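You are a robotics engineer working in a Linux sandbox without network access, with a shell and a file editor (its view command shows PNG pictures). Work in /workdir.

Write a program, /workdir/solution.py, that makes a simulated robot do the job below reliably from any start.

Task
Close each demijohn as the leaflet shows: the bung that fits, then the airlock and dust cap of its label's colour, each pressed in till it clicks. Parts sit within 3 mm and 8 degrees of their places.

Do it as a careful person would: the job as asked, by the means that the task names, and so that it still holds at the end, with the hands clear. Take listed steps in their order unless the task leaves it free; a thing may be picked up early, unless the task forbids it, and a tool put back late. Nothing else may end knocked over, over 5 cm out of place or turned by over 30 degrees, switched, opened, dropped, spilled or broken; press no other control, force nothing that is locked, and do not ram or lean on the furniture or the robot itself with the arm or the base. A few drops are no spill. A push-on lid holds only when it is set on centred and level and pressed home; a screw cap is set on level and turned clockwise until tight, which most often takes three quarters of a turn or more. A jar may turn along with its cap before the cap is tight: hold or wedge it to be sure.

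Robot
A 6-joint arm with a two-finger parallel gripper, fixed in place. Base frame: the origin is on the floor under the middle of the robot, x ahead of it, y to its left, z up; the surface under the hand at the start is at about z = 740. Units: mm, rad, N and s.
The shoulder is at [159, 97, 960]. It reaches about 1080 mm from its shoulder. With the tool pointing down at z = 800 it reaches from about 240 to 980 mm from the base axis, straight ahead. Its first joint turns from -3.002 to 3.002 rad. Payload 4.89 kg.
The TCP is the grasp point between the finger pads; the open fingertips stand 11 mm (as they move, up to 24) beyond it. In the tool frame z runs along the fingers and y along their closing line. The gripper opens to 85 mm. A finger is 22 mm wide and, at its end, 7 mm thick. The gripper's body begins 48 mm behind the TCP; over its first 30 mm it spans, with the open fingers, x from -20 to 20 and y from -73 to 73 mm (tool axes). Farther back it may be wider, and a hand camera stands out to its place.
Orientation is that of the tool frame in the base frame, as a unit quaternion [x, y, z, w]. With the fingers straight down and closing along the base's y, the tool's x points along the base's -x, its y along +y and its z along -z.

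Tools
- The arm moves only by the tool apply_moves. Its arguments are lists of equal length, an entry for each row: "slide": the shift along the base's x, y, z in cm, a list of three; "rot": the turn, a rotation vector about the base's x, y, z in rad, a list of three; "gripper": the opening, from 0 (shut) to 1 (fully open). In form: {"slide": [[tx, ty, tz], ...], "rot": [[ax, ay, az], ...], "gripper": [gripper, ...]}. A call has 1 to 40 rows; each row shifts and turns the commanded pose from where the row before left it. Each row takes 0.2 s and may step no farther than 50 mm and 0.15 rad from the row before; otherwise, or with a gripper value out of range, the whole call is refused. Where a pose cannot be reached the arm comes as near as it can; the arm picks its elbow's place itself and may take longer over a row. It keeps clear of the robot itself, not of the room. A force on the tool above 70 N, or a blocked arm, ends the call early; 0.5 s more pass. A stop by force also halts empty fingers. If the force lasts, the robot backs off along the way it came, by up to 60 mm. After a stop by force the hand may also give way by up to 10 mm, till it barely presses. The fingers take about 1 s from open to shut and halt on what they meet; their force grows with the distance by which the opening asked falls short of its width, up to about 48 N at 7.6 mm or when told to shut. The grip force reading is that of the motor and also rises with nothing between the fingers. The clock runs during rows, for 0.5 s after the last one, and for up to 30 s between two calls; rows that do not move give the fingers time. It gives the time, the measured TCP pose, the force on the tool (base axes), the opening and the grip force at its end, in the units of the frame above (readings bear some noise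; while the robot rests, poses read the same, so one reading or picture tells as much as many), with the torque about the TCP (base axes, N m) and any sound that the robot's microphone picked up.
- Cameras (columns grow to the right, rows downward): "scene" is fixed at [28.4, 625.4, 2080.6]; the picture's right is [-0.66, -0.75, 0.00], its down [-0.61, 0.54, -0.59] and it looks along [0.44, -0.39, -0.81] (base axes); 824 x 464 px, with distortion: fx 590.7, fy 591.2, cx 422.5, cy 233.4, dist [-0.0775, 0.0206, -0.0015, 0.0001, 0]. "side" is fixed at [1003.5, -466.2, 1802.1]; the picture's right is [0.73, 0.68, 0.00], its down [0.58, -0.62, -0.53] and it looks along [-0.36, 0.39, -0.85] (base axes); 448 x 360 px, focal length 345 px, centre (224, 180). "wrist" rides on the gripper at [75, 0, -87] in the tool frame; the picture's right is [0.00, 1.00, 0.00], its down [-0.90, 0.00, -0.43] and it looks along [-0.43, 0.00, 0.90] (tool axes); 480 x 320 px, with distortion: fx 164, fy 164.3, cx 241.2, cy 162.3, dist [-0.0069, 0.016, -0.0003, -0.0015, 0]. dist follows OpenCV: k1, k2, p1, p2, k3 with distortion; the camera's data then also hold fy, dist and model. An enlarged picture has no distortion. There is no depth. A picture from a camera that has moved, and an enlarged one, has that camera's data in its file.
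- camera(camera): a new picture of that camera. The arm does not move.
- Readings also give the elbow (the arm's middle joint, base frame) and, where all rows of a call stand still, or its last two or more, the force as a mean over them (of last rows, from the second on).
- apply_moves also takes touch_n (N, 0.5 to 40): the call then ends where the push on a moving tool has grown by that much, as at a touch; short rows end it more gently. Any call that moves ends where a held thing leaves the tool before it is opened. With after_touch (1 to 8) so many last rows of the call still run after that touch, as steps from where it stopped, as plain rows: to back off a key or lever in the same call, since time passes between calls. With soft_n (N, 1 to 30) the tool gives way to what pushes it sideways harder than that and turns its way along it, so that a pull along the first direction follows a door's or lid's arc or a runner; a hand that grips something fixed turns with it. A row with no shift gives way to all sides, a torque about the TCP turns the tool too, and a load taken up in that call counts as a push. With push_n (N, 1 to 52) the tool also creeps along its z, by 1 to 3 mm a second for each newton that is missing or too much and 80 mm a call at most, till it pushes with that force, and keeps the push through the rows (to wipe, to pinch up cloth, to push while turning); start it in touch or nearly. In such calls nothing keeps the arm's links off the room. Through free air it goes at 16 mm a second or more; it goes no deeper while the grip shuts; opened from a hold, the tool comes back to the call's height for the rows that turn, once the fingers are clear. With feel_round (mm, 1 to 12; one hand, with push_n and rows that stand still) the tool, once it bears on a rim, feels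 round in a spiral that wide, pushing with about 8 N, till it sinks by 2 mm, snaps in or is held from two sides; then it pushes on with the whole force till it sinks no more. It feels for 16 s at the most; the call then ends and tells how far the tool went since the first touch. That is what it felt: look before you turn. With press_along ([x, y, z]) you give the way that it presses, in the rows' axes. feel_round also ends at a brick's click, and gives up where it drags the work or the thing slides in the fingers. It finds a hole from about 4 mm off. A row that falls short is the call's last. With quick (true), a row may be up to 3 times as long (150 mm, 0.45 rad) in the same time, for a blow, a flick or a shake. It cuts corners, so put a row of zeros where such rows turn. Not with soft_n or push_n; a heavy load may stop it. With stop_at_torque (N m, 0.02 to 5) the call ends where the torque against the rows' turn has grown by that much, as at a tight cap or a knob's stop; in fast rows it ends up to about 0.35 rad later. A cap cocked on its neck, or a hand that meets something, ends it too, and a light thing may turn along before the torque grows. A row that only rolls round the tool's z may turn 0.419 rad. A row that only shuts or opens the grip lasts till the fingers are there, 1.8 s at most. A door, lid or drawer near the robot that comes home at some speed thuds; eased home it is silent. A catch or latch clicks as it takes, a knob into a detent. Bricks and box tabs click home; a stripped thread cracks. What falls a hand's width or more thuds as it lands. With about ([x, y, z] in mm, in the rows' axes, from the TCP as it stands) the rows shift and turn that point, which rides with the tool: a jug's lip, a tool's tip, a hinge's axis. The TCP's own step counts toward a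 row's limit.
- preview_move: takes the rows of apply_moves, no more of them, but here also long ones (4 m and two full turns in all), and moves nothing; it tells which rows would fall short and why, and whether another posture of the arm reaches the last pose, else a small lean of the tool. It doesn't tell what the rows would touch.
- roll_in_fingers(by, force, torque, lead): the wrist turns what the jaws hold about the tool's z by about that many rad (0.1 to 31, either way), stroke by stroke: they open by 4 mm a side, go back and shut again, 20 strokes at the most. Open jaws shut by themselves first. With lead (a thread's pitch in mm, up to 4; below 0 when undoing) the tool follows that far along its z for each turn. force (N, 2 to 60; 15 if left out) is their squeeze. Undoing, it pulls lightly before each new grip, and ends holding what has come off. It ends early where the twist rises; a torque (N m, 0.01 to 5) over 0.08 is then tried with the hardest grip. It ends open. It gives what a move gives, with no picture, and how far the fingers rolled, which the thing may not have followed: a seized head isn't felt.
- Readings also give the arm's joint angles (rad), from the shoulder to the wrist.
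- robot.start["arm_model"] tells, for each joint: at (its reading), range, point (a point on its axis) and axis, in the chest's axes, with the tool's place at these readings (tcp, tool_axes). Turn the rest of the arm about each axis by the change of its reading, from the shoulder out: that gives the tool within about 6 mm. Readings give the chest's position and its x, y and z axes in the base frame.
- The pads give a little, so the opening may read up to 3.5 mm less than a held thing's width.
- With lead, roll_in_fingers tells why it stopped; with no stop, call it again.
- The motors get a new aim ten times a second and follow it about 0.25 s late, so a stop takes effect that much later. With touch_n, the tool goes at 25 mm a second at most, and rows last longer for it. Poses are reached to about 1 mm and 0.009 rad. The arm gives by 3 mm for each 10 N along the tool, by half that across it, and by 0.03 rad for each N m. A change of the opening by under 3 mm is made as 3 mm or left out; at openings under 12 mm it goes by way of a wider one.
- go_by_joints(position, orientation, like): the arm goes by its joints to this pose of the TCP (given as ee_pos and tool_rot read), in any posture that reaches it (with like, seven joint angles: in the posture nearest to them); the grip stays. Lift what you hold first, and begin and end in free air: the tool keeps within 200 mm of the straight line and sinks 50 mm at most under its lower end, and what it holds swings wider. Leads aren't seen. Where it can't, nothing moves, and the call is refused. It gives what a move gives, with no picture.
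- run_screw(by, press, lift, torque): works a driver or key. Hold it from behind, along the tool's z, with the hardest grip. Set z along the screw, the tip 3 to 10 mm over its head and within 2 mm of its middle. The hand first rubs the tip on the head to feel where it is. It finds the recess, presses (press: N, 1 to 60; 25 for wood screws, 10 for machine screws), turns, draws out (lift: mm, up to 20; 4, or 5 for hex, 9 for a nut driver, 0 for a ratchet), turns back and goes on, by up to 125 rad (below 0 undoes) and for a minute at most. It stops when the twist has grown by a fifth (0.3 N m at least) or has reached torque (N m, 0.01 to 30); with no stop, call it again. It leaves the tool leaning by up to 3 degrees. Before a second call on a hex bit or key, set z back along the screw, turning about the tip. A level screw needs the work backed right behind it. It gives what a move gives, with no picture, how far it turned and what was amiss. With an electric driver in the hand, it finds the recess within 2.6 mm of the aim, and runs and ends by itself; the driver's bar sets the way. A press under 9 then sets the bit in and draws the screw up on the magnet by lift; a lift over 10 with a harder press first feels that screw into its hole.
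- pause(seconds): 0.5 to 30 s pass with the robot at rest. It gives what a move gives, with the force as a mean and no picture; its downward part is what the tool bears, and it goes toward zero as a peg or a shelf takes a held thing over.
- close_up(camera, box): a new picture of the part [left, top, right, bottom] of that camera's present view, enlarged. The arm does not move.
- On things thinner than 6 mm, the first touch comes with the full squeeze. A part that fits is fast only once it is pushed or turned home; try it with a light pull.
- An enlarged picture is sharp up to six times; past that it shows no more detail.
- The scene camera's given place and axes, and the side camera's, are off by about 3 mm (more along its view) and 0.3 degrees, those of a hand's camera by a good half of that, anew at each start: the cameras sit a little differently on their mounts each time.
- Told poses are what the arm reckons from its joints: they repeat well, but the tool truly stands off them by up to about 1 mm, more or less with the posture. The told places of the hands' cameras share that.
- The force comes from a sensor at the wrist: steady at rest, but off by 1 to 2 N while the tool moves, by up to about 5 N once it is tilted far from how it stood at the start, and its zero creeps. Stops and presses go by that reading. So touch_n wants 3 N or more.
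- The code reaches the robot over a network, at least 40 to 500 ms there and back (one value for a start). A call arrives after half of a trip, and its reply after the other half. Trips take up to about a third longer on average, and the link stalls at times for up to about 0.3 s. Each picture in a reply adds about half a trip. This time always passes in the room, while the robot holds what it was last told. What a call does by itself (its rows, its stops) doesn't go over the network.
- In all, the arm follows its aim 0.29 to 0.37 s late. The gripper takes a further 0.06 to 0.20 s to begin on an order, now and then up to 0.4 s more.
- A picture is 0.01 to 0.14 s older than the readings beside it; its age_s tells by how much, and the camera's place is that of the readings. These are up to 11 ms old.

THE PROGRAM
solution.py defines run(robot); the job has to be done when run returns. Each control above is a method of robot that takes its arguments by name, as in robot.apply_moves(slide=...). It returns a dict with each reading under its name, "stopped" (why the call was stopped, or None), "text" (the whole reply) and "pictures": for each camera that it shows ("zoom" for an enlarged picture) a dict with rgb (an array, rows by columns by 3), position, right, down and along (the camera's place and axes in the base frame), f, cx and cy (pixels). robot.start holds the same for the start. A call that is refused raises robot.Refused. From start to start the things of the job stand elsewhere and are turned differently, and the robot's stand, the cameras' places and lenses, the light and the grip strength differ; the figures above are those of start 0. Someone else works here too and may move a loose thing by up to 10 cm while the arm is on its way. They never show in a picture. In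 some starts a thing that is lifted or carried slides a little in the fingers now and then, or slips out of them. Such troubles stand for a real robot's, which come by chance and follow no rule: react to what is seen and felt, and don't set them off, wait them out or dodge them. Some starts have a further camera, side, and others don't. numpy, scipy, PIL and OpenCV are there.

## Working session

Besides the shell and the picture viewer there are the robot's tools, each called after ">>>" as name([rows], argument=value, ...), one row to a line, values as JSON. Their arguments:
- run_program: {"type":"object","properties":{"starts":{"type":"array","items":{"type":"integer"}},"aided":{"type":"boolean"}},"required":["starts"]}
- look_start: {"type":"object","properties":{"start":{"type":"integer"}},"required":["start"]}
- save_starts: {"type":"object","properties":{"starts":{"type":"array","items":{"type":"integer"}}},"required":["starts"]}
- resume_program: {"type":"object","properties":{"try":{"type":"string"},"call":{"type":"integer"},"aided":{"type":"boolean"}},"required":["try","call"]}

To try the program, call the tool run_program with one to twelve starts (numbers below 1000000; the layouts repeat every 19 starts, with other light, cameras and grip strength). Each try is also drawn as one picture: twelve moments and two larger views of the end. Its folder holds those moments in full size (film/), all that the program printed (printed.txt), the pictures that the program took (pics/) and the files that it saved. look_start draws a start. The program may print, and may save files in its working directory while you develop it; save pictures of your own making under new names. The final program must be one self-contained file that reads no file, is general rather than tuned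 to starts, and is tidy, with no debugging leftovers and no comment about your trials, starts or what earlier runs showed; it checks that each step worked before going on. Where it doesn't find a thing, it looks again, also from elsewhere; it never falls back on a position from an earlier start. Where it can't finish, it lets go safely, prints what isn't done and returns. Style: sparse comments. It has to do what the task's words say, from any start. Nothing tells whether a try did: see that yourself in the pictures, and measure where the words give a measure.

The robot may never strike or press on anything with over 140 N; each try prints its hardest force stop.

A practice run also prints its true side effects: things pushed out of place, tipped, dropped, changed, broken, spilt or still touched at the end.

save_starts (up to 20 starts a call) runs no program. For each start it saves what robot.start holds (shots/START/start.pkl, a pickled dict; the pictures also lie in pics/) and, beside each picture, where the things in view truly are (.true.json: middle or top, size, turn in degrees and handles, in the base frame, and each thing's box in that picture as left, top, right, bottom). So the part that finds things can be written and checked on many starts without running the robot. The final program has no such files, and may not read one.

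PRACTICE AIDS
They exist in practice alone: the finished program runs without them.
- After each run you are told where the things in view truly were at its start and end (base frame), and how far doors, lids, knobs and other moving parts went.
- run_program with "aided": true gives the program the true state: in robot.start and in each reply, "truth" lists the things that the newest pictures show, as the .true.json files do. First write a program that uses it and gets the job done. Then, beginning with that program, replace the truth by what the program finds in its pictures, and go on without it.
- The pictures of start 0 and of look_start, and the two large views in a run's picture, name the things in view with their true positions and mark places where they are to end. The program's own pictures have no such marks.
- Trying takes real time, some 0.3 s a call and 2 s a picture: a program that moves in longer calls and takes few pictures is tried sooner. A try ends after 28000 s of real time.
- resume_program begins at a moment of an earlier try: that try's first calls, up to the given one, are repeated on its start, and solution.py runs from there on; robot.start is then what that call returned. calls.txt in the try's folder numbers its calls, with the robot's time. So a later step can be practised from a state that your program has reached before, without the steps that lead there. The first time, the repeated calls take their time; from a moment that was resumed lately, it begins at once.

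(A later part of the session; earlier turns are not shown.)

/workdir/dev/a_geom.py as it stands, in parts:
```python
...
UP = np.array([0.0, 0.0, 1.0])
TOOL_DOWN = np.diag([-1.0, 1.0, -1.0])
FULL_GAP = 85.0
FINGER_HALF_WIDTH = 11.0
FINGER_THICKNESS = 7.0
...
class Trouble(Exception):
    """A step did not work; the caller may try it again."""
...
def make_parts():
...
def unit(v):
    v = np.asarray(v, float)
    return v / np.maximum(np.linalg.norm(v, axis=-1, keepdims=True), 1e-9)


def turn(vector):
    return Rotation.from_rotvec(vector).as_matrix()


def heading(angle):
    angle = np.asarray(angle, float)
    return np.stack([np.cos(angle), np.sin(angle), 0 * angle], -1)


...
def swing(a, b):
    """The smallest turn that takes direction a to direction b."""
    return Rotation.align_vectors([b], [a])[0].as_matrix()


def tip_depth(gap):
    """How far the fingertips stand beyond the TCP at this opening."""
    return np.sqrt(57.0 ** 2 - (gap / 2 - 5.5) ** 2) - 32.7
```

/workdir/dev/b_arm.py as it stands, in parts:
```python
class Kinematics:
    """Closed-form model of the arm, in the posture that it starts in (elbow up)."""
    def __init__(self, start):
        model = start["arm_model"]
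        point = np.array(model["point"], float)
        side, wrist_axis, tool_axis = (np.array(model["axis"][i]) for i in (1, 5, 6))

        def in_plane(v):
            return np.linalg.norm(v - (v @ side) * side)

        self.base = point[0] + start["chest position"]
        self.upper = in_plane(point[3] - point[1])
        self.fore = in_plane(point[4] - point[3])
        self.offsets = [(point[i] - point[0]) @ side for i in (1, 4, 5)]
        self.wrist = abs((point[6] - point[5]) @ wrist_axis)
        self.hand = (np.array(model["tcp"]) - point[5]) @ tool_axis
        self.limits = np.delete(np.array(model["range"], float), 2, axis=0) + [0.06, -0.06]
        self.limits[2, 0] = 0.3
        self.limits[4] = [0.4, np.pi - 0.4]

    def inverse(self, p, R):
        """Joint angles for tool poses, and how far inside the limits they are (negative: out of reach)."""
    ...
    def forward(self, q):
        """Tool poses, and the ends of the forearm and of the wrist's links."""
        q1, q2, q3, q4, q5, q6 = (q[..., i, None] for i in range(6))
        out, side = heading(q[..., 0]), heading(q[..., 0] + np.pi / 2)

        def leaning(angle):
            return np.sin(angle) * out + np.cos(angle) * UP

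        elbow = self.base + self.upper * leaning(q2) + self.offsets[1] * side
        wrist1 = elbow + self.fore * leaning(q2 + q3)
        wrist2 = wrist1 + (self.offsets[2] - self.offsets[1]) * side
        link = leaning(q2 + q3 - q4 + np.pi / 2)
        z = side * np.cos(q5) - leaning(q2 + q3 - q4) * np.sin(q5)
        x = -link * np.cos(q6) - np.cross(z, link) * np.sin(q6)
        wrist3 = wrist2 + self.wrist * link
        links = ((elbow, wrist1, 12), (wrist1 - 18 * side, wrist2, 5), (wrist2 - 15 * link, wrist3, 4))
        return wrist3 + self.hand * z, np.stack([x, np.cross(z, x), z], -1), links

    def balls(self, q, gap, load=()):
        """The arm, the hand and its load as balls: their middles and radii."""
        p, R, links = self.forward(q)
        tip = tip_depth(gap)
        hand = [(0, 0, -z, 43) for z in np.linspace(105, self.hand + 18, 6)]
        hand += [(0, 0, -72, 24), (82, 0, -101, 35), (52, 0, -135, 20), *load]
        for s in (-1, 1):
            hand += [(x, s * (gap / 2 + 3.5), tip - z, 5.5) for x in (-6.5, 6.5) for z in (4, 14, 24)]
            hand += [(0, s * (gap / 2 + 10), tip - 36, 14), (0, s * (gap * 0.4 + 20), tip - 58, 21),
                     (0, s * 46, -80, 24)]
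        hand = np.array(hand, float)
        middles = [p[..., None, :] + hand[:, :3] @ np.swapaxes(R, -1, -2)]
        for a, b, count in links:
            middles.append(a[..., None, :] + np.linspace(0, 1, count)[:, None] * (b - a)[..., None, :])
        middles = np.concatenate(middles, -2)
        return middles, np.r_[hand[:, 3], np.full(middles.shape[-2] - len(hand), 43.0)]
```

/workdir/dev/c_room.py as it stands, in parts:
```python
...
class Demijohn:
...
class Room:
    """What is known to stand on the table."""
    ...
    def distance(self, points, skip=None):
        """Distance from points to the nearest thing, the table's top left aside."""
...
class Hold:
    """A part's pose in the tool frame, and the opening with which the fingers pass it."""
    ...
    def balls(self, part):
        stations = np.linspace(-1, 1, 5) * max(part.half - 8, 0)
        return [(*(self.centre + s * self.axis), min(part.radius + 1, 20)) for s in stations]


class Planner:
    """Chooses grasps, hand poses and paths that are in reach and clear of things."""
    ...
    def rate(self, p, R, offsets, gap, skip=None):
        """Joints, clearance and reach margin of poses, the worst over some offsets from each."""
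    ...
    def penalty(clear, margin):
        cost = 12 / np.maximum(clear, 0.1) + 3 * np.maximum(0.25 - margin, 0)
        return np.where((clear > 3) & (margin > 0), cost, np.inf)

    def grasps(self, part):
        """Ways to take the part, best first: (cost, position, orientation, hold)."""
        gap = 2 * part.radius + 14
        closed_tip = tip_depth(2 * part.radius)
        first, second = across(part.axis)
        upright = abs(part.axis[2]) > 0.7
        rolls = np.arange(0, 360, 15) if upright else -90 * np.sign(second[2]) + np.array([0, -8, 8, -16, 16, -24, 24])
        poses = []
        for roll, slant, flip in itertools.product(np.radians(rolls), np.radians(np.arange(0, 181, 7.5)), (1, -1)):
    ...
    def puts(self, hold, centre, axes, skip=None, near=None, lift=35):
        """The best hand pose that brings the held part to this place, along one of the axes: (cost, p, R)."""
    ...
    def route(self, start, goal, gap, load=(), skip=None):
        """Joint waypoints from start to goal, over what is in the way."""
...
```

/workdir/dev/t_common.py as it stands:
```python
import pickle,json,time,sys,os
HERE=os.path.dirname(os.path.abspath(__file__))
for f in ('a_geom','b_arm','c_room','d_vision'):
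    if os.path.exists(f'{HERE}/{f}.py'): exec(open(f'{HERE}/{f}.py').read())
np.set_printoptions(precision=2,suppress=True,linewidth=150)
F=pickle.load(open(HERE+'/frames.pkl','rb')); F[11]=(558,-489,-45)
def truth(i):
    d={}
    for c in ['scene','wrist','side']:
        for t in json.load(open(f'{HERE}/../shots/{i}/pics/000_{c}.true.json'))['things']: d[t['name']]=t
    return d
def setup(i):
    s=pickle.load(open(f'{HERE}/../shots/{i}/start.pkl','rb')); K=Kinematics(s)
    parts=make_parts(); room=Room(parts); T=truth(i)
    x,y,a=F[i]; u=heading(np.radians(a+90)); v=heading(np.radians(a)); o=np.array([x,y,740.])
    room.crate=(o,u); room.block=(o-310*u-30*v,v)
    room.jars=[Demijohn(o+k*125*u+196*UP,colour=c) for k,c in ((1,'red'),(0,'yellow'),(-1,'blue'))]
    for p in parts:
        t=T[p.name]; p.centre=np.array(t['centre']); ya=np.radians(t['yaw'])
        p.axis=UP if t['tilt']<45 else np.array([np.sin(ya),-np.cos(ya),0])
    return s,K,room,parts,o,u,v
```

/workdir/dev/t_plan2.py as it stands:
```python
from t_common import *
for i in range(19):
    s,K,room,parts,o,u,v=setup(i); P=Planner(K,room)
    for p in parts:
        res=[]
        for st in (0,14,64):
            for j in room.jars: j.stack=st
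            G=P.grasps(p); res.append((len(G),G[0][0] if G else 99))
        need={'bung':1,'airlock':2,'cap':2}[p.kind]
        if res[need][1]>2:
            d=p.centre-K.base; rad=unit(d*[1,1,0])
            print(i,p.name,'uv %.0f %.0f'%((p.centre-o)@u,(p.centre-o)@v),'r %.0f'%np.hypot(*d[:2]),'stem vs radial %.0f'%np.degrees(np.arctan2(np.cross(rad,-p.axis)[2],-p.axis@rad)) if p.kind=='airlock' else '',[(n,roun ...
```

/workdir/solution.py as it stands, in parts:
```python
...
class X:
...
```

View /workdir/my/m.png

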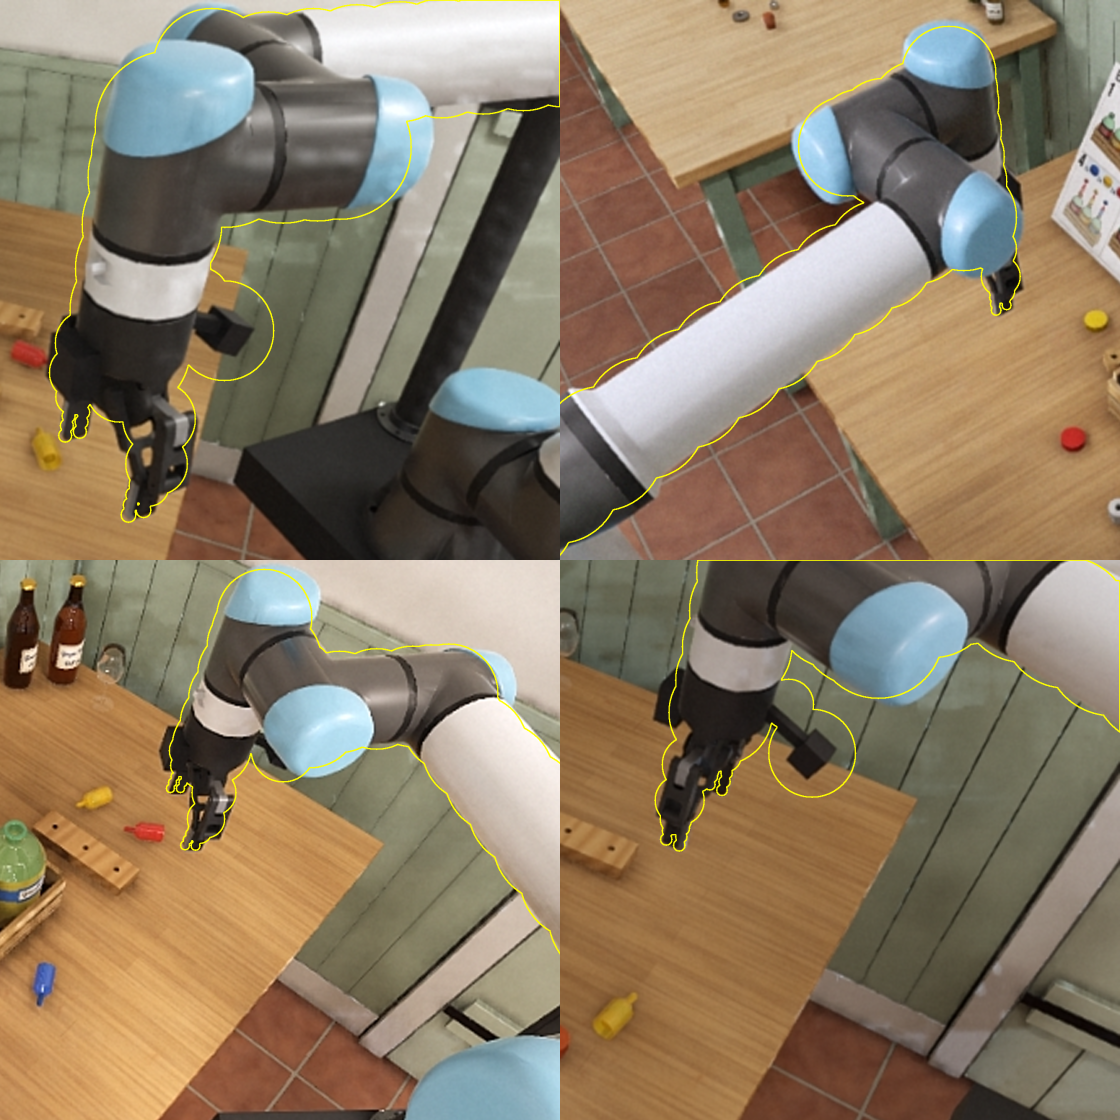

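```bash
cd /workdir/dev; python3 - <<'EOF'
s=open('b_arm.py').read()
s=s.replace("links = ((elbow, wrist1, 12), (wrist1 - 18 * side, wrist2, 5), (wrist2 - 15 * link, wrist3, 4))","links = ((elbow, wrist1, 16), (wrist1 - 32 * side, wrist2, 6), (wrist2 - 32 * link, wrist3, 5))")
s=s.replace("hand = [(0, 0, -z, 43) for z in np.linspace(105, self.hand + 18, 6)]","hand = [(0, 0, -z, 42) for z in np.linspace(108, self.hand + 32, 7)]")
s=s.replace("hand += [(0, 0, -72, 24), (82, 0, -101, 35), (52, 0, -135, 20), *load]","hand += [(0, 0, -72, 24), (80, 0, -99, 24), (55, 0, -120, 15), (-38, 0, -105, 27), (-38, 0, -130, 27), *load]")
s=s.replace("len(hand), 43.0)]","len(hand), 42.0)]")
s=s.replace("self.limits[2, 0] = 0.3","self.limits[2, 0] = 0.25")
s+='''class Arm:
    """Moves the robot and keeps its latest readings."""

    def __init__(self, robot, kinematics):
        self.robot, self.model = robot, kinematics
        self.opening = FULL_GAP
        self.clicks = 0
        self.note(robot.start)

    def note(self, reply):
        self.p = np.array(reply["ee_pos"], float)
        self.R = Rotation.from_quat(reply["tool_rot"]).as_matrix()
        self.force = np.array(reply.get("mean force", reply["force"]), float)
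        self.gap, self.squeeze = reply["finger_gap"], reply["finger_force"]
        self.stopped = reply["stopped"]
        self.clicks += any(word in str(reply.get("heard", "")) for word in ("snap", "click"))

    @property
    def joints(self):
        return self.model.inverse(self.p, self.R)[0]

    def rows(self, slides, turns, rest=2, **options):
        slides = np.vstack([slides, np.zeros((rest, 3))]) / 10
        turns = np.vstack([turns, np.zeros((rest, 3))])
        for i in range(0, len(slides), 40):
            chunk = slides[i:i + 40].tolist()
            self.note(self.robot.apply_moves(slide=chunk, rot=turns[i:i + 40].tolist(),
                                             gripper=[self.opening / FULL_GAP] * len(chunk), **options))
            if self.stopped:
                return False
        return True

    def follow(self, waypoints):
        """Go through joint waypoints, easing in and out at each."""
        path = [waypoints[0][None]]
        for a, b in zip(waypoints, waypoints[1:]):
            p, R, _ = self.model.forward(np.linspace(a, b, 20))
            angle = (Rotation.from_matrix(R[1:]) * Rotation.from_matrix(R[:-1]).inv()).magnitude()
            longest = max(np.linalg.norm(np.diff(p, axis=0), axis=1).max() / 42, angle.max() / 0.13) * 19
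            if longest > 0.005:
                count = int(longest) + 3
                speed = np.minimum(1, np.minimum(np.arange(count) + 1, count - np.arange(count)) / 2.5)
                speed = np.r_[speed, np.ones(1) * 0.4]
                path.append(a + (np.cumsum(speed) / speed.sum())[:, None] * (b - a))
        p, R, _ = self.model.forward(np.vstack(path))
        if len(p) < 2:
            return
        R = Rotation.from_matrix(R)
        if not self.rows(np.diff(p, axis=0), (R[1:] * R[:-1].inv()).as_rotvec()):
            raise Trouble(f"the move was stopped ({self.stopped})")
        if np.linalg.norm(self.p - p[-1]) > 8:
            raise Trouble("the arm fell short of its aim")

    def line(self, p, R=None, step=20, **options):
        """Go straight to a pose; False if something stopped the move."""
        spin = Rotation.from_matrix((self.R if R is None else R) @ self.R.T).as_rotvec()
        count = int(max(np.linalg.norm(p - self.p) / step, np.linalg.norm(spin) / 0.08)) + 1
        return self.rows(np.tile((p - self.p) / count, (count, 1)), np.tile(spin / count, (count, 1)), **options)

    def reach(self, p, R=None, within=1.5):
        """Go straight to a pose and correct till the hand is that near."""
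        for _ in range(4):
            if not self.line(p, R):
                raise Trouble(f"the move was stopped ({self.stopped})")
            if np.linalg.norm(self.p - p) < within:
                return
            R = None
        if np.linalg.norm(self.p - p) > 5:
            raise Trouble("the arm fell short of its aim")

    def fingers(self, opening):
        if opening != self.opening:
            self.opening = opening
            self.rows(np.zeros((1, 3)), np.zeros((1, 3)))


'''
open('b_arm.py','w').write(s)
EOF
cat > d_vision.py <<'EOF'
class View:
    """A picture with its camera."""

    def __init__(self, picture):
        self.position = np.array(picture["position"], float)
        self.axes = np.column_stack([picture[key] for key in ("right", "down", "along")])
        self.focal = np.array([picture["f"], picture.get("fy", picture["f"])], float)
        self.centre = np.array([picture["cx"], picture["cy"]], float)
        self.dist = np.array(picture.get("dist", np.zeros(5)), float)
        self.rgb = picture["rgb"]
        self.size = np.array(self.rgb.shape[1::-1])

    def project(self, points):
        local = (points - self.position) @ self.axes
        flat = local[..., :2] / np.maximum(local[..., 2:], 1e-3)
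        r2 = np.minimum((flat * flat).sum(-1, keepdims=True), 4)
        return self.centre + self.focal * flat * (1 + self.dist[0] * r2 + self.dist[1] * r2 * r2)

    def on_level(self, pixel, z):
        """The point at height z that a pixel of an undistorted picture shows."""
        ray = self.axes @ np.r_[(np.asarray(pixel) - self.centre) / self.focal, 1]
        return self.position + ray * (z - self.position[2]) / ray[2]

    def shows(self, pixels, border=0):
        return ((pixels >= border) & (pixels <= self.size - 1 - border)).all(-1)


class Eyes:
    """Takes enlarged pictures with the hand's camera."""

    def __init__(self, robot, arm):
        self.robot, self.arm = robot, arm
        self.lens = View(robot.start["pictures"]["wrist"])
        self.mount = arm.R.T @ (self.lens.position - arm.p)
        self.mount_axes = arm.R.T @ self.lens.axes

    def take(self, box):
        box = [int(round(edge)) for edge in box]
        return View(self.robot.close_up(camera="wrist", box=box)["pictures"]["zoom"])

    def wide(self):
        """All that the camera sees above the open fingers."""
        width, height = self.lens.size
        return self.take((0.22 * width, 4, 0.78 * width, 0.57 * height))

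    def close(self, point, radius):
        """A picture that holds a ball of this radius round the point."""
        self.lens.position = self.arm.p + self.arm.R @ self.mount
        self.lens.axes = self.arm.R @ self.mount_axes
        size = self.lens.size
        ball = self.lens.project(point + radius * np.vstack([self.lens.axes.T[:2], -self.lens.axes.T[:2]]))
        half = np.clip((np.ptp(ball, axis=0) / size).max(), 1 / 6, 1) * size / 2
        middle = np.clip(ball.mean(0), half, size - half)
        return self.take(np.r_[middle - half, middle + half])


EOF
cat > e_job.py <<'EOF'
class Job:
    def __init__(self, robot):
        self.robot = robot
        self.parts = make_parts()
        self.room = Room(self.parts)
        self.kinematics = Kinematics(robot.start)
        self.plan = Planner(self.kinematics, self.room)
        self.arm = Arm(robot, self.kinematics)
        self.eyes = Eyes(robot, self.arm)
        self.held, self.hold = None, None

    # Moving

    def travel(self, p, R):
        goal, margin = self.kinematics.inverse(p, R)
        if margin < -0.03:
            raise Trouble("a pose is out of reach")
        load = self.hold.balls(self.held) if self.held else ()
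        self.arm.follow(self.plan.route(self.arm.joints, goal, self.arm.gap, load, self.held))

    def look_from_above(self, spot, height):
        """Bring the camera over a spot, or as near to that as the arm reaches."""
        out = unit((spot - self.kinematics.base) * [1, 1, 0])
        bearing = np.arctan2(out[1], out[0])
        poses = []
        for yaw, lean, short in itertools.product(np.radians(np.arange(-165, 166, 15)), np.radians([0, 12, 24, 36]),
                                                  np.arange(0, 0.9, 0.1)):
            R = turn(lean * np.cross(out, UP)) @ turn((bearing + yaw) * UP) @ TOOL_DOWN
            camera = spot + height * (UP - short * out)
            sight = R.T @ unit(spot - camera)
            off_middle = np.hypot(np.arctan2(-sight[0], sight[2]) - 0.14, 0.6 * sight[1])
            if off_middle < 0.33:
                poses.append((camera - R @ self.eyes.mount, R, 8 * short + 2 * off_middle))
        p, R, cost = (np.array(column) for column in zip(*poses))
        q, clear, margin = self.plan.rate(p, R, np.zeros((1, 3)), FULL_GAP)
        cost = cost + self.plan.penalty(clear - 15, margin) + 0.3 * np.abs(q - self.arm.joints).max(1)
        if not np.isfinite(cost.min()):
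            raise Trouble("no place to look from")
        self.arm.fingers(FULL_GAP)
        self.travel(p[np.argmin(cost)], R[np.argmin(cost)])

    # Taking and putting down

    def seat(self, part, jar):
        """Where the part's middle is when it is home."""
        return jar.rim + (jar.stack - part.sinks + part.half) * UP

    def direct_grasp(self, part, jar):
        """The best grasp from which the part can go straight into its seat: (cost, p, R, hold)."""
        best, put_cost = (np.inf,), {}
        for cost, p, R, hold in self.plan.grasps(part):
            slant = round(np.degrees(np.arctan2(-hold.axis[0], -hold.axis[2])))
            if cost < best[0] and -40 < slant < 100:
                if slant not in put_cost:
                    put_cost[slant] = self.plan.puts(hold, self.seat(part, jar), [UP], jar)[0]
                if cost + put_cost[slant] < best[0]:
                    best = (cost + put_cost[slant], p, R, hold)
        return best

    def pick(self, part, jar=None):
        """Take the part; True if the grasp lets it go straight into the jar's seat."""
        arm = self.arm
        for _ in range(5):
            if part.centre is None:
                self.search(part)
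            grasps = self.plan.grasps(part)
            if not grasps:
                raise Trouble(f"the {part.name} can't be grasped where it lies")
            direct = self.direct_grasp(part, jar) if jar else (np.inf,)
            straight = direct[0] < grasps[0][0] + 3
            _, p, R, hold = direct if straight else grasps[0]
            self.travel(p - 55 * R[:, 2], R)
            arm.fingers(hold.gap)
            centre, axis = part.centre, part.axis
            if not self.locate(part):
                part.centre = None
            elif np.linalg.norm(part.centre - centre) < 5 and part.axis @ axis > 0.99:
                break
        else:
            raise Trouble(f"the {part.name} doesn't stay in place")
        R = swing(axis, part.axis) @ R
        p = part.centre - R @ hold.centre
        arm.reach(p - 42 * R[:, 2], R)
        if not arm.line(p, step=5, touch_n=6) and np.linalg.norm(arm.p - p) > 4:
            arm.reach(p - 55 * R[:, 2], within=4)
            raise Trouble(f"the fingers met something on the way to the {part.name}")
        hold.centre, hold.axis = arm.R.T @ (part.centre - arm.p), arm.R.T @ part.axis
        arm.fingers(0.0 if part.kind == "airlock" else 2 * part.radius - 6)
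        if not self.gripping(part):
            arm.fingers(hold.gap)
            arm.reach(p - 55 * R[:, 2], within=4)
            raise Trouble(f"the fingers missed the {part.name}")
        self.held, self.hold = part, hold
        self.picked_from, part.centre = part.centre, None
        arm.reach(arm.p + 25 * UP - 20 * R[:, 2], within=4)
        return straight

    def gripping(self, part):
        return 2 * part.radius - 9 < self.arm.gap < 2 * part.radius + 4 and self.arm.squeeze > 3

    def let_go(self):
        part, self.held = self.held, None
        self.arm.fingers(self.hold.gap)
        self.arm.reach(self.arm.p - 45 * self.arm.R[:, 2], within=4)
        return part

    def free_spots(self):
        """Places on bare table with room for the hand, the handiest first."""
        centre, along = self.room.crate
        front = np.cross(along, UP) * np.sign(np.cross(along, UP) @ (self.kinematics.base - centre))
        u, v = np.meshgrid(np.arange(-400, 401, 20), np.arange(100, 341, 20))
        spots = centre + u.reshape(-1, 1) * along + v.reshape(-1, 1) * front
        room = self.room.distance(spots + 15 * UP)
        reach = np.linalg.norm((spots - self.kinematics.base)[:, :2], axis=1)
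        cost = 400 / np.maximum(room - 30, 1) + np.abs(reach - 580) / 60 + np.linalg.norm(spots - self.arm.p, axis=1) / 200
        cost[~self.room.is_table(spots)] = np.inf
        return spots[np.argsort(cost)[:np.isfinite(cost).sum()]]

    def put_down(self):
        """Set the held part down where, and in such a way that, it is easy to take again."""
        part, arm = self.held, self.arm
        self.measure_hold()
        for spot in self.free_spots()[:60:4]:
            out = unit((spot - self.kinematics.base) * [1, 1, 0])
            lying = [turn(angle * UP) @ out for angle in np.radians([0, 30, -30, 60, -60, 90, -90])]
            for axes, height in ([] if part.kind == "airlock" else [([UP], part.half)]) + [([-axis], part.radius) for axis in lying]:
                centre = spot + height * UP
                cost, p, R = self.plan.puts(self.hold, centre, axes, near=arm.joints)
                if cost < 2.5 and self.plan.tips_clear(p, R, self.hold.gap):
                    self.travel(p + 35 * UP, R)
                    self.measure_hold()
                    R = swing(arm.R @ self.hold.axis, axes[0]) @ arm.R
                    arm.reach(centre - R @ self.hold.centre + 12 * UP, R)
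                    arm.line(arm.p - 16 * UP, step=2, touch_n=3)
                    self.let_go()
                    part.centre, part.axis = centre, axes[0]
                    return
        raise Trouble(f"there is no place to put the {part.name} down")

    # Fitting

    def insert(self, part, jar):
        """Bring the held part into its seat as far as the fingers allow."""
        arm = self.arm
        cost, p, R = self.plan.puts(self.hold, self.seat(part, jar), [UP], jar, arm.joints)
        if not np.isfinite(cost):
            raise Trouble(f"the {part.name} is held so that it can't be fitted")
        self.travel(p + (part.sinks + 25) * UP - 40 * R[:, 0], R)
        mouth = self.measure_mouth(part, jar)
        self.measure_hold()
        R = swing(arm.R @ self.hold.axis, UP) @ arm.R
        foot = self.hold.centre - part.half * self.hold.axis
        arm.reach(mouth + 22 * UP - R @ foot, R, within=3)
        arm.reach(mouth + 5 * UP - arm.R @ foot, within=0.7)
        arm.line(arm.p - (part.sinks + 8) * UP, step=2, touch_n=12)
        depth = mouth[2] - (arm.p + arm.R @ foot)[2]
        self.log("depth", part.name, round(depth, 1), arm.force)
        if depth < 4:
            arm.reach(arm.p + 30 * UP, within=4)
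            raise Trouble(f"the {part.name} did not go in")

    def press(self, limit):
        """Push down in steps till a click is heard or the force is reached."""
        arm, clicks = self.arm, self.arm.clicks
        for _ in range(14):
            if arm.clicks > clicks or arm.force[2] > limit or not arm.rows([-3.5 * UP], np.zeros((1, 3))):
                break
        self.log("pressed", arm.p, arm.force, arm.clicks > clicks)

    def press_from_above(self, part, jar):
        arm = self.arm
        gap = 22.0 if part.kind == "airlock" else 13.0
        top = self.seat(part, jar) + part.half * UP
        tips = Hold(np.array([0, 0, tip_depth(gap)]), -UP, gap)
        cost, p, R = self.plan.puts(tips, top, [UP], jar, arm.joints)
        arm.fingers(gap)
        self.travel(p + 20 * UP, R)
        arm.reach(p + 14 * UP)
        arm.line(p - 4 * UP, step=2, touch_n=5)
        self.log("touch top", arm.p - p, arm.force)
        self.press(55)
        self.log("top at", arm.p - p)
        arm.reach(p + 25 * UP, within=4)

    def mount(self, part, jar):
        for _ in range(6):
            try:
                if self.held and not self.gripping(self.held):
                    self.held = None
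                if not self.held and not self.pick(part, jar):
                    self.put_down()
                    continue
                clicks = self.arm.clicks
                self.insert(part, jar)
                if part.kind == "airlock" and self.arm.clicks == clicks:
                    self.press(40)
                self.let_go()
                stack = jar.stack
                if self.arm.clicks == clicks:
                    self.press_from_above(part, jar)
                jar.stack = stack + 2 * part.half - part.sinks
                part.home = self.arm.clicks > clicks
                return
            except Trouble as why:
                print(f"{part.name}: {why}")

    def fetch_awkward(self, kind, stack, later):
        """Bring those parts to the front that the arm could not get past stacks of this height."""
        for part in self.parts:
            if part.kind not in later or part.centre is None:
                continue
            before = [jar.stack for jar in self.room.jars]
            for jar in self.room.jars:
                jar.stack = stack
            grasps = self.plan.grasps(part)
            for jar, height in zip(self.room.jars, before):
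                jar.stack = height
            if not grasps or grasps[0][0] > 2.5:
                self.log("fetching", part.name)
                for _ in range(3):
                    try:
                        if self.held and not self.gripping(self.held):
                            self.held = None
                        if not self.held:
                            self.pick(part)
                        self.put_down()
                        break
                    except Trouble as why:
                        print(f"{part.name}: {why}")

    def work(self):
        self.find_demijohns()
        self.survey()
        by_bore = sorted(self.room.jars, key=lambda jar: -jar.bore)
        by_colour = {jar.colour: jar for jar in self.room.jars}
        self.fetch_awkward("bung", 14, ("bung", "airlock", "cap"))
        for part, jar in zip([part for part in self.parts if part.kind == "bung"], by_bore):
            self.mount(part, jar)
        self.fetch_awkward("airlock", 64, ("cap",))
        for kind in ("airlock", "cap"):
            todo = [part for part in self.parts if part.kind == kind]
            todo.sort(key=lambda part: -np.linalg.norm(part.centre - self.kinematics.base) if part.centre is not None else 0)
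            for part in todo:
                self.mount(part, by_colour[part.colour])
        self.arm.reach(self.arm.p + 20 * UP, within=4)


EOF
python3 - <<'EOF'
s=open('c_room.py').read()
s=s.replace('''    def grasps(self, part):''','''    def tips_clear(self, p, R, gap):
        corner = FINGER_HALF_WIDTH * abs(R[2, 0]) + (gap / 2 + FINGER_THICKNESS) * abs(R[2, 1])
        return p[2] + tip_depth(gap - 14) * R[2, 2] - corner > self.room.table - 1

    def grasps(self, part):''')
open('c_room.py','w').write(s)
EOF
cat > z_aided.py <<'EOF'
import pickle
np.set_printoptions(precision=1, suppress=True, linewidth=160)
FRAMES={0:(705,-43,0),1:(745,95,0),2:(695,100,0),3:(697,-9,0),4:(492,421,45),5:(386,-668,-45),6:(795,0,0),7:(795,0,0),8:(527,456,45),9:(492,-491,-45),10:(631,-403,0),11:(558,-489,-45),12:(695,0,0),13:(527,-527,-45),14:(451,-597,-45),15:(668,-385,-45),16:(695,0,0),17:(795,50,0),18:(420,600,45)}
RUBBER=[(576,13),(516,341),(625,501),(663,319),(348,369),(428,-225),(607,-6),(534,395),(198,680),(536,-657),(779,-370),(584,-278),(734,330),(774,-319),(544,-672),(939,-159),(646,450),(618,3),(94,681)]
class Spy:
    def __init__(s,robot):
        s.robot=robot; s.start=robot.start; s.Refused=robot.Refused; s.meta=[]; s.tag=None; s.truth={t['name']:t for t in s.start.get('truth',[])}; s.n=0; s.last=s.start
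    def __getattr__(s,name):
        def f(**kw):
            r=getattr(s.robot,name)(**kw); s.n+=1
            if 'ee_pos' in r: s.last=r
            if r.get('pictures'):
                s.now={t['name']:t for t in r.get('truth',[])}; s.truth.update(s.now)
                s.meta.append(dict(call=s.n,tag=s.tag,truth=s.now,p=s.last['ee_pos'],quat=s.last['tool_rot'],gap=s.last['finger_gap'],pic=list(r['pictures'].values())[0]))
            if r.get('heard') or (r['stopped'] and 'touch' not in r['stopped']): print('   [%d] t=%s heard=%s stopped=%s gap=%s'%(s.n,r.get('time'),r.get('heard'),r['stopped'],r.get('finger_gap')))
            return r
        return f
def truth_pose(t):
    y,k=np.radians(t['yaw']),np.radians(t['tilt'])
    return np.array(t['centre']),np.array([np.sin(y)*np.sin(k),-np.cos(y)*np.sin(k),np.cos(k)])
class Aided(Job):
    def log(self,*a): print('   [%d]'%self.robot.n,*a)
    def ring(self,guess):
        self.robot.tag=('neck',guess); v=self.eyes.close(guess,45)
        im=v.rgb.astype(float); best=None
        g=cv2.GaussianBlur(np.clip((im[...,1]-im[...,0])/(im[...,1]+10),0,.4),(0,0),1.5)
        a=heading(np.arange(36)*np.pi/18)
        for ro in (23,20.25,17.5):
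            for span,step in ((30,1.5),(2,.25)):
                c0=guess if span>5 else c
                d=np.arange(-span,span+.01,step); C=c0+np.stack(np.meshgrid(d,d,[0.]),-1).reshape(-1,1,3)
                S=lambda r: ndimage.map_coordinates(g,np.moveaxis(v.project(C+r*a)[...,::-1],-1,0),order=1).mean(1)
                sc=S(ro-1.5)+S(ro-5)-S(ro+1.5)-S(ro-8); c=C[np.argmax(sc),0]
            if best is None or sc.max()>best[0]: best=(sc.max(),c,ro)
        return best[1]
    def find_demijohns(self):
        rb=np.array(self.robot.truth['rubber bung']['centre'][:2]); i=int(np.argmin(np.linalg.norm(np.array(RUBBER)-rb,axis=1)))
        x,y,a=FRAMES[i]; u=heading(np.radians(a+90)); v=heading(np.radians(a)); o=np.array([x,y,740.]); r=self.room
        r.crate=(o,u); r.jars=[Demijohn(o+k*125*u+196*UP,bore=b,colour=c) for k,b,c in ((1,33,'red'),(0,27,'yellow'),(-1,22,'blue'))]
        for jar in r.jars:
            self.look_from_above(jar.rim,190); jar.rim=self.ring(jar.rim)
        o=np.mean([j.rim for j in r.jars],0)-196*UP; print('carrier',o)
        for k,j in zip((1,0,-1),r.jars): j.rim=o+k*125*u+196*UP
        r.crate=(o,u); r.block=(o-310*u-30*v,v)
        Room.is_table=lambda s,p: ((p-o)@v>-350)
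        # leaflet as a crude wedge
        r.corner=o-[900,900,0]; X=r.corner+np.stack(np.meshgrid(np.arange(180),np.arange(180),np.arange(30),indexing='ij'),-1)*10.
        v0={6:176,2:175,8:160,18:205}.get(i,195); U,V,Z=(X-o)@u,(X-o)@v,X[...,2]-740
        r.free=ndimage.distance_transform_edt(~((U>60)&(U<580)&(V>v0+.5*Z)&(Z<265)))*10
    def survey(self):
        o,u=self.room.crate; v=np.cross(u,UP)
        for a,b in ((-300,-160),(-300,140),(0,160),(0,-160),(320,-160),(320,130)):
            self.look_from_above(o+a*u+b*v,470); self.robot.tag=('wide',); self.eyes.wide()
        for p in self.parts: p.centre,p.axis=truth_pose(self.robot.truth[p.name])
    def search(self,part):
        self.robot.tag=('scene',); self.robot.camera(camera='scene')
        c,a=truth_pose(self.robot.truth[part.name]); print('   search',part.name,self.robot.truth[part.name])
        self.look_from_above(c*[1,1,0]+740*UP,400); self.robot.tag=('wide',); self.eyes.wide()
        self.robot.tag=('far',part.name,c,a); self.eyes.close(c,50)
        part.centre,part.axis=truth_pose(self.robot.truth[part.name])
        if part.centre[2]>765 or part.centre[2]<735: raise SystemExit
    def locate(self,part):
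        self.robot.tag=('locate',part.name,part.centre,part.axis); self.eyes.close(part.centre,part.half+22)
        if part.name not in self.robot.now: print('   not seen',part.name); return False
        c,a=truth_pose(self.robot.now[part.name])
        if np.linalg.norm(c-part.centre)>2: print('   MOVED',part.name,part.centre,c,self.robot.now[part.name]['tilt'])
        part.centre,part.axis=c,a; return True
    def measure_hold(self):
        arm,h,part=self.arm,self.hold,self.held
        self.robot.tag=('hold',part.name,h.centre,h.axis); self.eyes.close(arm.p+arm.R@h.centre,max(part.half,part.radius)+14)
        if not self.gripping(part): raise Trouble('lost')
        t=self.robot.now[part.name]; c=arm.R.T@(np.array(t['centre'])-arm.p); tilt=np.degrees(np.arccos(np.clip((arm.R@h.axis)[2],-1,1)))
        if np.linalg.norm(c-h.centre)>1.8 or abs(tilt-t['tilt'])>1.5: print('   SLID',part.name,h.centre,'->',c,'tilt',round(tilt),'->',t['tilt'],'gap',arm.gap,arm.squeeze)
        h.centre=c
    def measure_mouth(self,part,jar):
        m=jar.rim+jar.stack*UP; self.robot.tag=('mouth',part.name,m); self.eyes.close(m-5*UP,36)
        if part.kind!='bung':
            n=[p.name for p in self.parts if p.home and p.jar is jar][-1]; t=self.robot.truth[n]; m=np.r_[t['centre'][:2],m[2]] if n in self.robot.now else m
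        part.jar=jar
        return m
def run(robot):
    spy=Spy(robot); job=Aided(spy)
    try: job.work()
    except SystemExit: print('gave up')
    finally:
        for m in spy.meta: m['pic']={**m['pic'],'rgb':cv2.imencode('.png',m['pic']['rgb'])[1]}
        pickle.dump(spy.meta,open('meta.pkl','wb'))
        print('home',[p.name for p in job.parts if p.home].__len__(),'calls',spy.n,'pics',len(spy.meta))
EOF
python3 t_plan2.py; cat a_geom.py b_arm.py c_room.py d_vision.py e_job.py z_aided.py > ../solution.py
```

```text
0 cork bung uv 129 101 r 751  [(11, 2.1), (11, 2.1), (11, 2.4)]
4 blue airlock uv -59 -118 r 490 stem vs radial -107 [(8, 3.1), (8, 3.1), (8, 3.1)]
5 yellow airlock uv 28 146 r 876 stem vs radial 64 [(23, 0.8), (22, 0.8), (0, 99.0)]
5 blue dust cap uv 177 126 r 831  [(53, 0.9), (51, 0.9), (0, 99.0)]
6 red airlock uv -205 137 r 895 stem vs radial 65 [(21, 1.7), (21, 1.7), (11, 2.3)]
6 yellow dust cap uv 34 126 r 861  [(26, 1.1), (25, 1.1), (0, 99.0)]
7 blue dust cap uv 236 77 r 846  [(44, 0.8), (36, 1.0), (0, 99.0)]
9 red dust cap uv 235 51 r 730  [(34, 1.1), (34, 1.2), (2, 3.3)]
10 blue airlock uv -219 179 r 974 stem vs radial 16 [(6, 2.4), (0, 99.0), (0, 99.0)]
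11 blue dust cap uv 250 74 r 813  [(86, 0.6), (76, 0.9), (2, 4.0)]
14 red airlock uv -204 229 r 991 stem vs radial -42 [(2, 2.9), (0, 99.0), (0, 99.0)]
14 red dust cap uv 165 111 r 810  [(13, 1.6), (13, 1.6), (1, 2.3)]
15 yellow dust cap uv 284 122 r 935  [(25, 1.4), (18, 1.7), (0, 99.0)]
17 red airlock uv -105 136 r 873 stem vs radial -46 [(13, 1.3), (13, 1.3), (0, 99.0)]
17 blue dust cap uv 25 117 r 855  [(10, 1.6), (10, 1.6), (0, 99.0)]
18 blue dust cap uv 260 85 r 876  [(100, 0.6), (82, 0.8), (0, 99.0)]
```

>>> run_program(starts=[16,14], aided=true)

```text
start 16: the program crashed; ended at 269 s after 161 calls; force stops 0; side effects: wine bung0 is still touched; picture: runs/006_start16/film.png
truly, at the start (base frame, mm): rubber bung middle [646.0, 450.0, 755.0], turned -18.0 degrees; cork bung middle [827.0, -33.0, 755.0], turned 13.0 degrees; silicone bung middle [563.0, -1.0, 755.0], turned 138.0 degrees; red airlock middle [517.0, -167.0, 756.0], turned 19.0 degrees; yellow airlock middle [509.0, -271.0, 756.0], turned -115.0 degrees; blue airlock middle [629.0, -382.0, 756.0], turned 56.0 degrees; red dust cap middle [580.0, 124.0, 747.0], turned 145.0 degrees; yellow dust cap middle [863.0, 112.0, 747.0], turned 13.0 degrees; blue dust cap middle [485.0, 277.0, 747.0], turned -102.0 degrees; demijohn carrier middle [695.0, 0.0, 838.0], turned -90.0 degrees; airlock block middle [665.0, -310.0, 752.0], turned -90.0 degrees
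truly, at the end (base frame, mm): rubber bung middle [734.0, -142.0, 997.0], turned -70.0 degrees; cork bung middle [827.0, -33.0, 755.0], turned 13.0 degrees; silicone bung middle [563.0, -1.0, 755.0], turned 138.0 degrees; red airlock middle [517.0, -167.0, 756.0], turned 19.0 degrees; yellow airlock middle [509.0, -271.0, 756.0], turned -115.0 degrees; blue airlock middle [629.0, -382.0, 756.0], turned 56.0 degrees; red dust cap middle [580.0, 124.0, 747.0], turned 145.0 degrees; yellow dust cap middle [863.0, 112.0, 747.0], turned 13.0 degrees; blue dust cap middle [485.0, 277.0, 747.0], turned -102.0 degrees; demijohn carrier middle [695.0, 0.0, 838.0], turned -90.0 degrees; airlock block middle [665.0, -310.0, 752.0], turned -90.0 degrees
ne bung -0.3 [ 0.7 -0.2  1.7]
silicone bung: the silicone bung did not go in
   [129] t=218.1 heard=None stopped=stopped in row 8: the force on the tool changed by as much as was asked; the commanded pose now lies on the row's line, as far along as the tool got gap=39.7
   [129] depth silicone bung 0.3 [ 0.  -0.7  1.3]
silicone bung: the silicone bung did not go in
   [136] t=228.9 heard=None stopped=stopped in row 7: the force on the tool changed by as much as was asked; the commanded pose now lies on the row's line, as far along as the tool got gap=39.7
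   [136] depth silicone bung -0.2 [ 0.3 -0.4  1.3]
silicone bung: the silicone bung did not go in
   [143] t=240.0 heard=None stopped=stopped in row 8: the force on the tool changed by as much as was asked; the commanded pose now lies on the row's line, as far along as the tool got gap=39.7
   [143] depth silicone bung 0.5 [ 0.1 -0.5  1.5]
silicone bung: the silicone bung did not go in
   [151] t=252.3 heard=None stopped=stopped in row 8: the force on the tool changed by as much as was asked; the commanded pose now lies on the row's line, as far along as the tool got gap=39.7
   [151] depth silicone bung -0.3 [ 0.1 -0.4  1.4]
silicone bung: the silicone bung did not go in
   [158] t=263.4 heard=None stopped=stopped in row 8: the force on the tool changed by as much as was asked; the commanded pose now lies on the row's line, as far along as the tool got gap=39.7
   [158] depth silicone bung 0.4 [ 0.3 -0.6  1.4]
silicone bung: the silicone bung did not go in
home 0 calls 161 pics 47
Traceback (most recent call last):
  File "solution.py", line 825, in run
    try: job.work()
         ~~~~~~~~^^
  File "solution.py", line 739, in work
    self.mount(part, by_colour[part.colour])
    ~~~~~~~~~~^^^^^^^^^^^^^^^^^^^^^^^^^^^^^^
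  File "solution.py", line 689, in mount
    self.insert(part, jar)
    ~~~~~~~~~~~^^^^^^^^^^^
  File "solution.py", line 644, in insert
    mouth = self.measure_mouth(part, jar)
  File "solution.py", line 820, in measure_mouth
    n=[p.name for p in self.parts if p.home and p.jar is jar][-1]; t=self.robot.truth[n]; m=np.r_[t['centre'][:2],m[2]] if n in self.robot.now else m
      ~~~~~~~~~~~~~~~~~~~~~~~~~~~~~~~~~~~~~~~~~~~~~~~~~~~~~~~^^^^
IndexError: list index out of range

start 14: the program ran to its end; ended at 464 s after 236 calls; force stops 0; side effects: none; picture: runs/006_start14/film.png
truly, at the start (base frame, mm): rubber bung middle [544.0, -672.0, 755.0], turned -20.0 degrees; cork bung middle [672.0, -353.0, 755.0], turned -142.0 degrees; silicone bung middle [596.0, -225.0, 755.0], turned 50.0 degrees; red airlock middle [469.0, -903.0, 756.0], turned 162.0 degrees; yellow airlock middle [275.0, -557.0, 756.0], turned -45.0 degrees; blue airlock middle [150.0, -849.0, 756.0], turned -134.0 degrees; red dust cap middle [646.0, -559.0, 747.0], turned -126.0 degrees; yellow dust cap middle [345.0, -485.0, 747.0], turned -47.0 degrees; blue dust cap middle [433.0, -422.0, 747.0], turned -3.0 degrees
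truly, at the end (base frame, mm): rubber bung middle [545.0, -509.0, 936.0], turned 29.0 degrees; cork bung middle [456.0, -597.0, 936.0], turned -167.0 degrees; silicone bung middle [368.0, -686.0, 936.0], turned -5.0 degrees; red airlock middle [469.0, -903.0, 756.0], turned 162.0 degrees; yellow airlock middle [456.0, -597.0, 966.0], turned 23.0 degrees; blue airlock middle [368.0, -686.0, 966.0], turned 22.0 degrees; red dust cap middle [368.0, -686.0, 999.0], turned -92.0 degrees; yellow dust cap middle [456.0, -597.0, 999.0], turned -47.0 degrees; blue dust cap middle [433.0, -422.0, 747.0], turned -3.0 degrees; demijohn carrier middle [456.0, -597.0, 838.0], turned -135.0 degrees; airlock block middle [216.0, -795.0, 752.0], turned -135.0 degrees
 True
   [148] t=307.7 heard=None stopped=stopped in row 6: the force on the tool changed by as much as was asked; the commanded pose now lies on the row's line, as far along as the tool got gap=51.6
red dust cap: the fingers met something on the way to the red dust cap
   [153] t=315.3 heard=None stopped=stopped in row 9: the force on the tool changed by as much as was asked; the commanded pose now lies on the row's line, as far along as the tool got gap=51.6
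red dust cap: the fingers met something on the way to the red dust cap
   [158] t=323.2 heard=None stopped=stopped in row 9: the force on the tool changed by as much as was asked; the commanded pose now lies on the row's line, as far along as the tool got gap=51.6
red dust cap: the fingers met something on the way to the red dust cap
   [163] t=331.3 heard=None stopped=stopped in row 10: the force on the tool changed by as much as was asked; the commanded pose now lies on the row's line, as far along as the tool got gap=51.6
red dust cap: the fingers met something on the way to the red dust cap
   [176] t=354.6 heard=None stopped=stopped in row 7: the force on the tool changed by as much as was asked; the commanded pose now lies on the row's line, as far along as the tool got gap=37.7
   [176] depth red dust cap -0.8 [-0.5  0.7  0.4]
red dust cap: the red dust cap did not go in
   [184] t=366.2 heard=None stopped=stopped in row 7: the force on the tool changed by as much as was asked; the commanded pose now lies on the row's line, as far along as the tool got gap=37.7
   [184] depth red dust cap -1.3 [-0.1 -0.1  0.2]
red dust cap: the red dust cap did not go in
   [191] depth blue dust cap 7.5 [-0.6  0.4  7.5]
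   [198] t=394.8 heard=None stopped=stopped in row 11: the force on the tool changed by as much as was asked; the commanded pose now lies on the row's line, as far along as the tool got gap=13.3
   [198] touch top [-0.4  0.   0.9] [0.1 0.7 1.1]
   [207] pressed [ 367.9 -684.6 1029.7] [-0.5  5.7 56.9] False
   [207] top at [-0.5  0.2  0.4]
   [223] depth yellow dust cap 6.7 [-0.1  2.5  9.3]
   [230] t=454.9 heard=None stopped=stopped in row 10: the force on the tool changed by as much as was asked; the commanded pose now lies on the row's line, as far along as the tool got gap=12.5
   [230] touch top [ 0.2 -0.1  2.4] [0.6 1.1 1.3]
   [233] t=459.0 heard=snap stopped=None gap=12.5
   [233] pressed [ 456.8 -596.2 1030.4] [-0.3  3.5 18.1] True
   [233] top at [0.1 0.2 1.1]
home 6 calls 236 pics 38
```

```bash
cd /workdir/runs; f() { sed -e 's/stopped=stopped in row [0-9]*: the force on the tool changed by as much as was asked.*got/TOUCH/' $1 | grep -v 'heard=None TOUCH' | cut -c1-170 | head -$2; }; f 006_start16/printed.txt 10; echo; f 006_start14/printed.txt 42
cat > ../dev/show.py <<'EOF'
import sys,pickle,cv2,numpy as np
run=sys.argv[1]; sel=sys.argv[2]; cols=int(sys.argv[3]) if len(sys.argv)>3 else 4; w=int(sys.argv[4]) if len(sys.argv)>4 else 360
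M=pickle.load(open(f'/workdir/runs/{run}/meta.pkl','rb'))
if sel=='list':
    print(' '.join(f"{i}:{m['call']}:{m['tag'][0]}" for i,m in enumerate(M))); sys.exit()
idx=[]
for s in sel.split(','):
    if '-' in s: a,b=s.split('-'); idx+=range(int(a),int(b)+1)
    elif s.isdigit(): idx.append(int(s))
    else: idx+=[i for i,m in enumerate(M) if m['tag'][0]==s]
ims=[]
for i in idx:
    if i>=len(M): continue
    im=cv2.imdecode(M[i]['pic']['rgb'],1)[:,:,::-1]; im=cv2.resize(im,(w,w*2//3),interpolation=cv2.INTER_AREA)
    cv2.putText(im,f"{i}:{M[i]['call']} {M[i]['tag'][0]}",(4,14),0,0.45,(255,0,255),1); ims.append(im)
while len(ims)%cols: ims.append(ims[0]*0)
cv2.imwrite('/workdir/my/m.png',np.vstack([np.hstack(ims[i:i+cols]) for i in range(0,len(ims),cols)]))
EOF
python3 ../dev/show.py 006_start14 list; python3 ../dev/show.py 006_start16 0-11
```

```text
carrier [696.5  -1.3 740. ]
   SLID rubber bung [ 0.6  1.1 17.3] -> [ 0.7 -1.  17.4] tilt 0 -> 0 gap 36.7 12.8
   [31] depth rubber bung 2.3 [-0.6  0.3  0.6]
rubber bung: the rubber bung did not go in
   [38] depth rubber bung 2.4 [-0.2 -0.1  0.9]
rubber bung: the rubber bung did not go in
   [45] depth rubber bung 1.3 [-0.5  0.2  0.9]
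rubber bung: the rubber bung did not go in
   [55] depth rubber bung 1.8 [-0.3  0.1  0.3]
rubber bung: the rubber bung did not go in

carrier [ 456.8 -596.4  740. ]
   [18] fetching red airlock
red airlock: the red airlock can't be grasped where it lies
red airlock: the red airlock can't be grasped where it lies
red airlock: the red airlock can't be grasped where it lies
   [32] depth rubber bung 10.0 [0.2 0.  0.4]
   [38] touch top [0.7 0.4 2.3] [-0.1  1.4  1.2]
   [43] t=86.3 heard=snap stopped=None gap=13.9
   [43] pressed [ 546.1 -507.8  975.4] [-1.4  6.2 32.4] True
   [43] top at [1.  0.2 1.1]
   [58] depth cork bung 10.2 [0.1 0.9 1.5]
   [64] touch top [-0.4 -0.2  2.2] [0.  1.4 1.7]
   [69] t=138.1 heard=snap stopped=None gap=13.3
   [69] pressed [ 456.3 -596.6  975.3] [-2.   6.  31.6] True
   [69] top at [-0.4 -0.2  1. ]
   [85] depth silicone bung 10.2 [0. 1. 2.]
   [91] touch top [0.1 0.1 2.2] [0.8 0.7 1.4]
   [98] t=194.7 heard=snap stopped=None gap=12.8
   [98] pressed [ 368.  -684.5  975.2] [-1.3  7.9 44.3] True
   [98] top at [-0.4  0.3  0.9]
red airlock: the red airlock can't be grasped where it lies
red airlock: the red airlock can't be grasped where it lies
red airlock: the red airlock can't be grasped where it lies
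red airlock: the red airlock can't be grasped where it lies
red airlock: the red airlock can't be grasped where it lies
red airlock: the red airlock can't be grasped where it lies
   [113] depth blue airlock 17.1 [ 4.9  2.5 15.5]
   [118] t=238.7 heard=snap stopped=None gap=31.6
   [118] pressed [ 364.  -673.4  984.6] [ 7.  -1.2 39.8] True
   [136] depth yellow airlock 17.9 [ 4.8  1.1 15.7]
   [139] t=287.0 heard=snap stopped=None gap=31.6
   [139] pressed [ 452.4 -585.3  982.3] [ 6.7  0.5 27. ] True
red dust cap: the fingers met something on the way to the red dust cap
red dust cap: the fingers met something on the way to the red dust cap
red dust cap: the fingers met something on the way to the red dust cap
red dust cap: the fingers met something on the way to the red dust cap
   [176] depth red dust cap -0.8 [-0.5  0.7  0.4]
red dust cap: the red dust cap did not go in
   [184] depth red dust cap -1.3 [-0.1 -0.1  0.2]
red dust cap: the red dust cap did not go in
   [191] depth blue dust cap 7.5 [-0.6  0.4  7.5]
   [198] touch top [-0.4  0.   0.9] [0.1 0.7 1.1]
0:2:neck 1:4:neck 2:6:neck 3:8:wide 4:10:wide 5:12:wide 6:14:wide 7:16:wide 8:18:wide 9:22:locate 10:28:mouth 11:29:hold 12:48:locate 13:54:mouth 14:55:hold 15:74:locate 16:80:mouth 17:81:hold 18:103:locate 19:109:mouth 20:110:hold 21:123:locate 22:129:mouth 23:130:hold 24:146:locate 25:151:locate 26:156:locate 27:161:locate 28:166:locate 29:172:mouth 30:173:hold 31:179:mouth 32:180:hold 33:187:mouth 34:188:hold 35:213:locate 36:219:mouth 37:220:hold
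```

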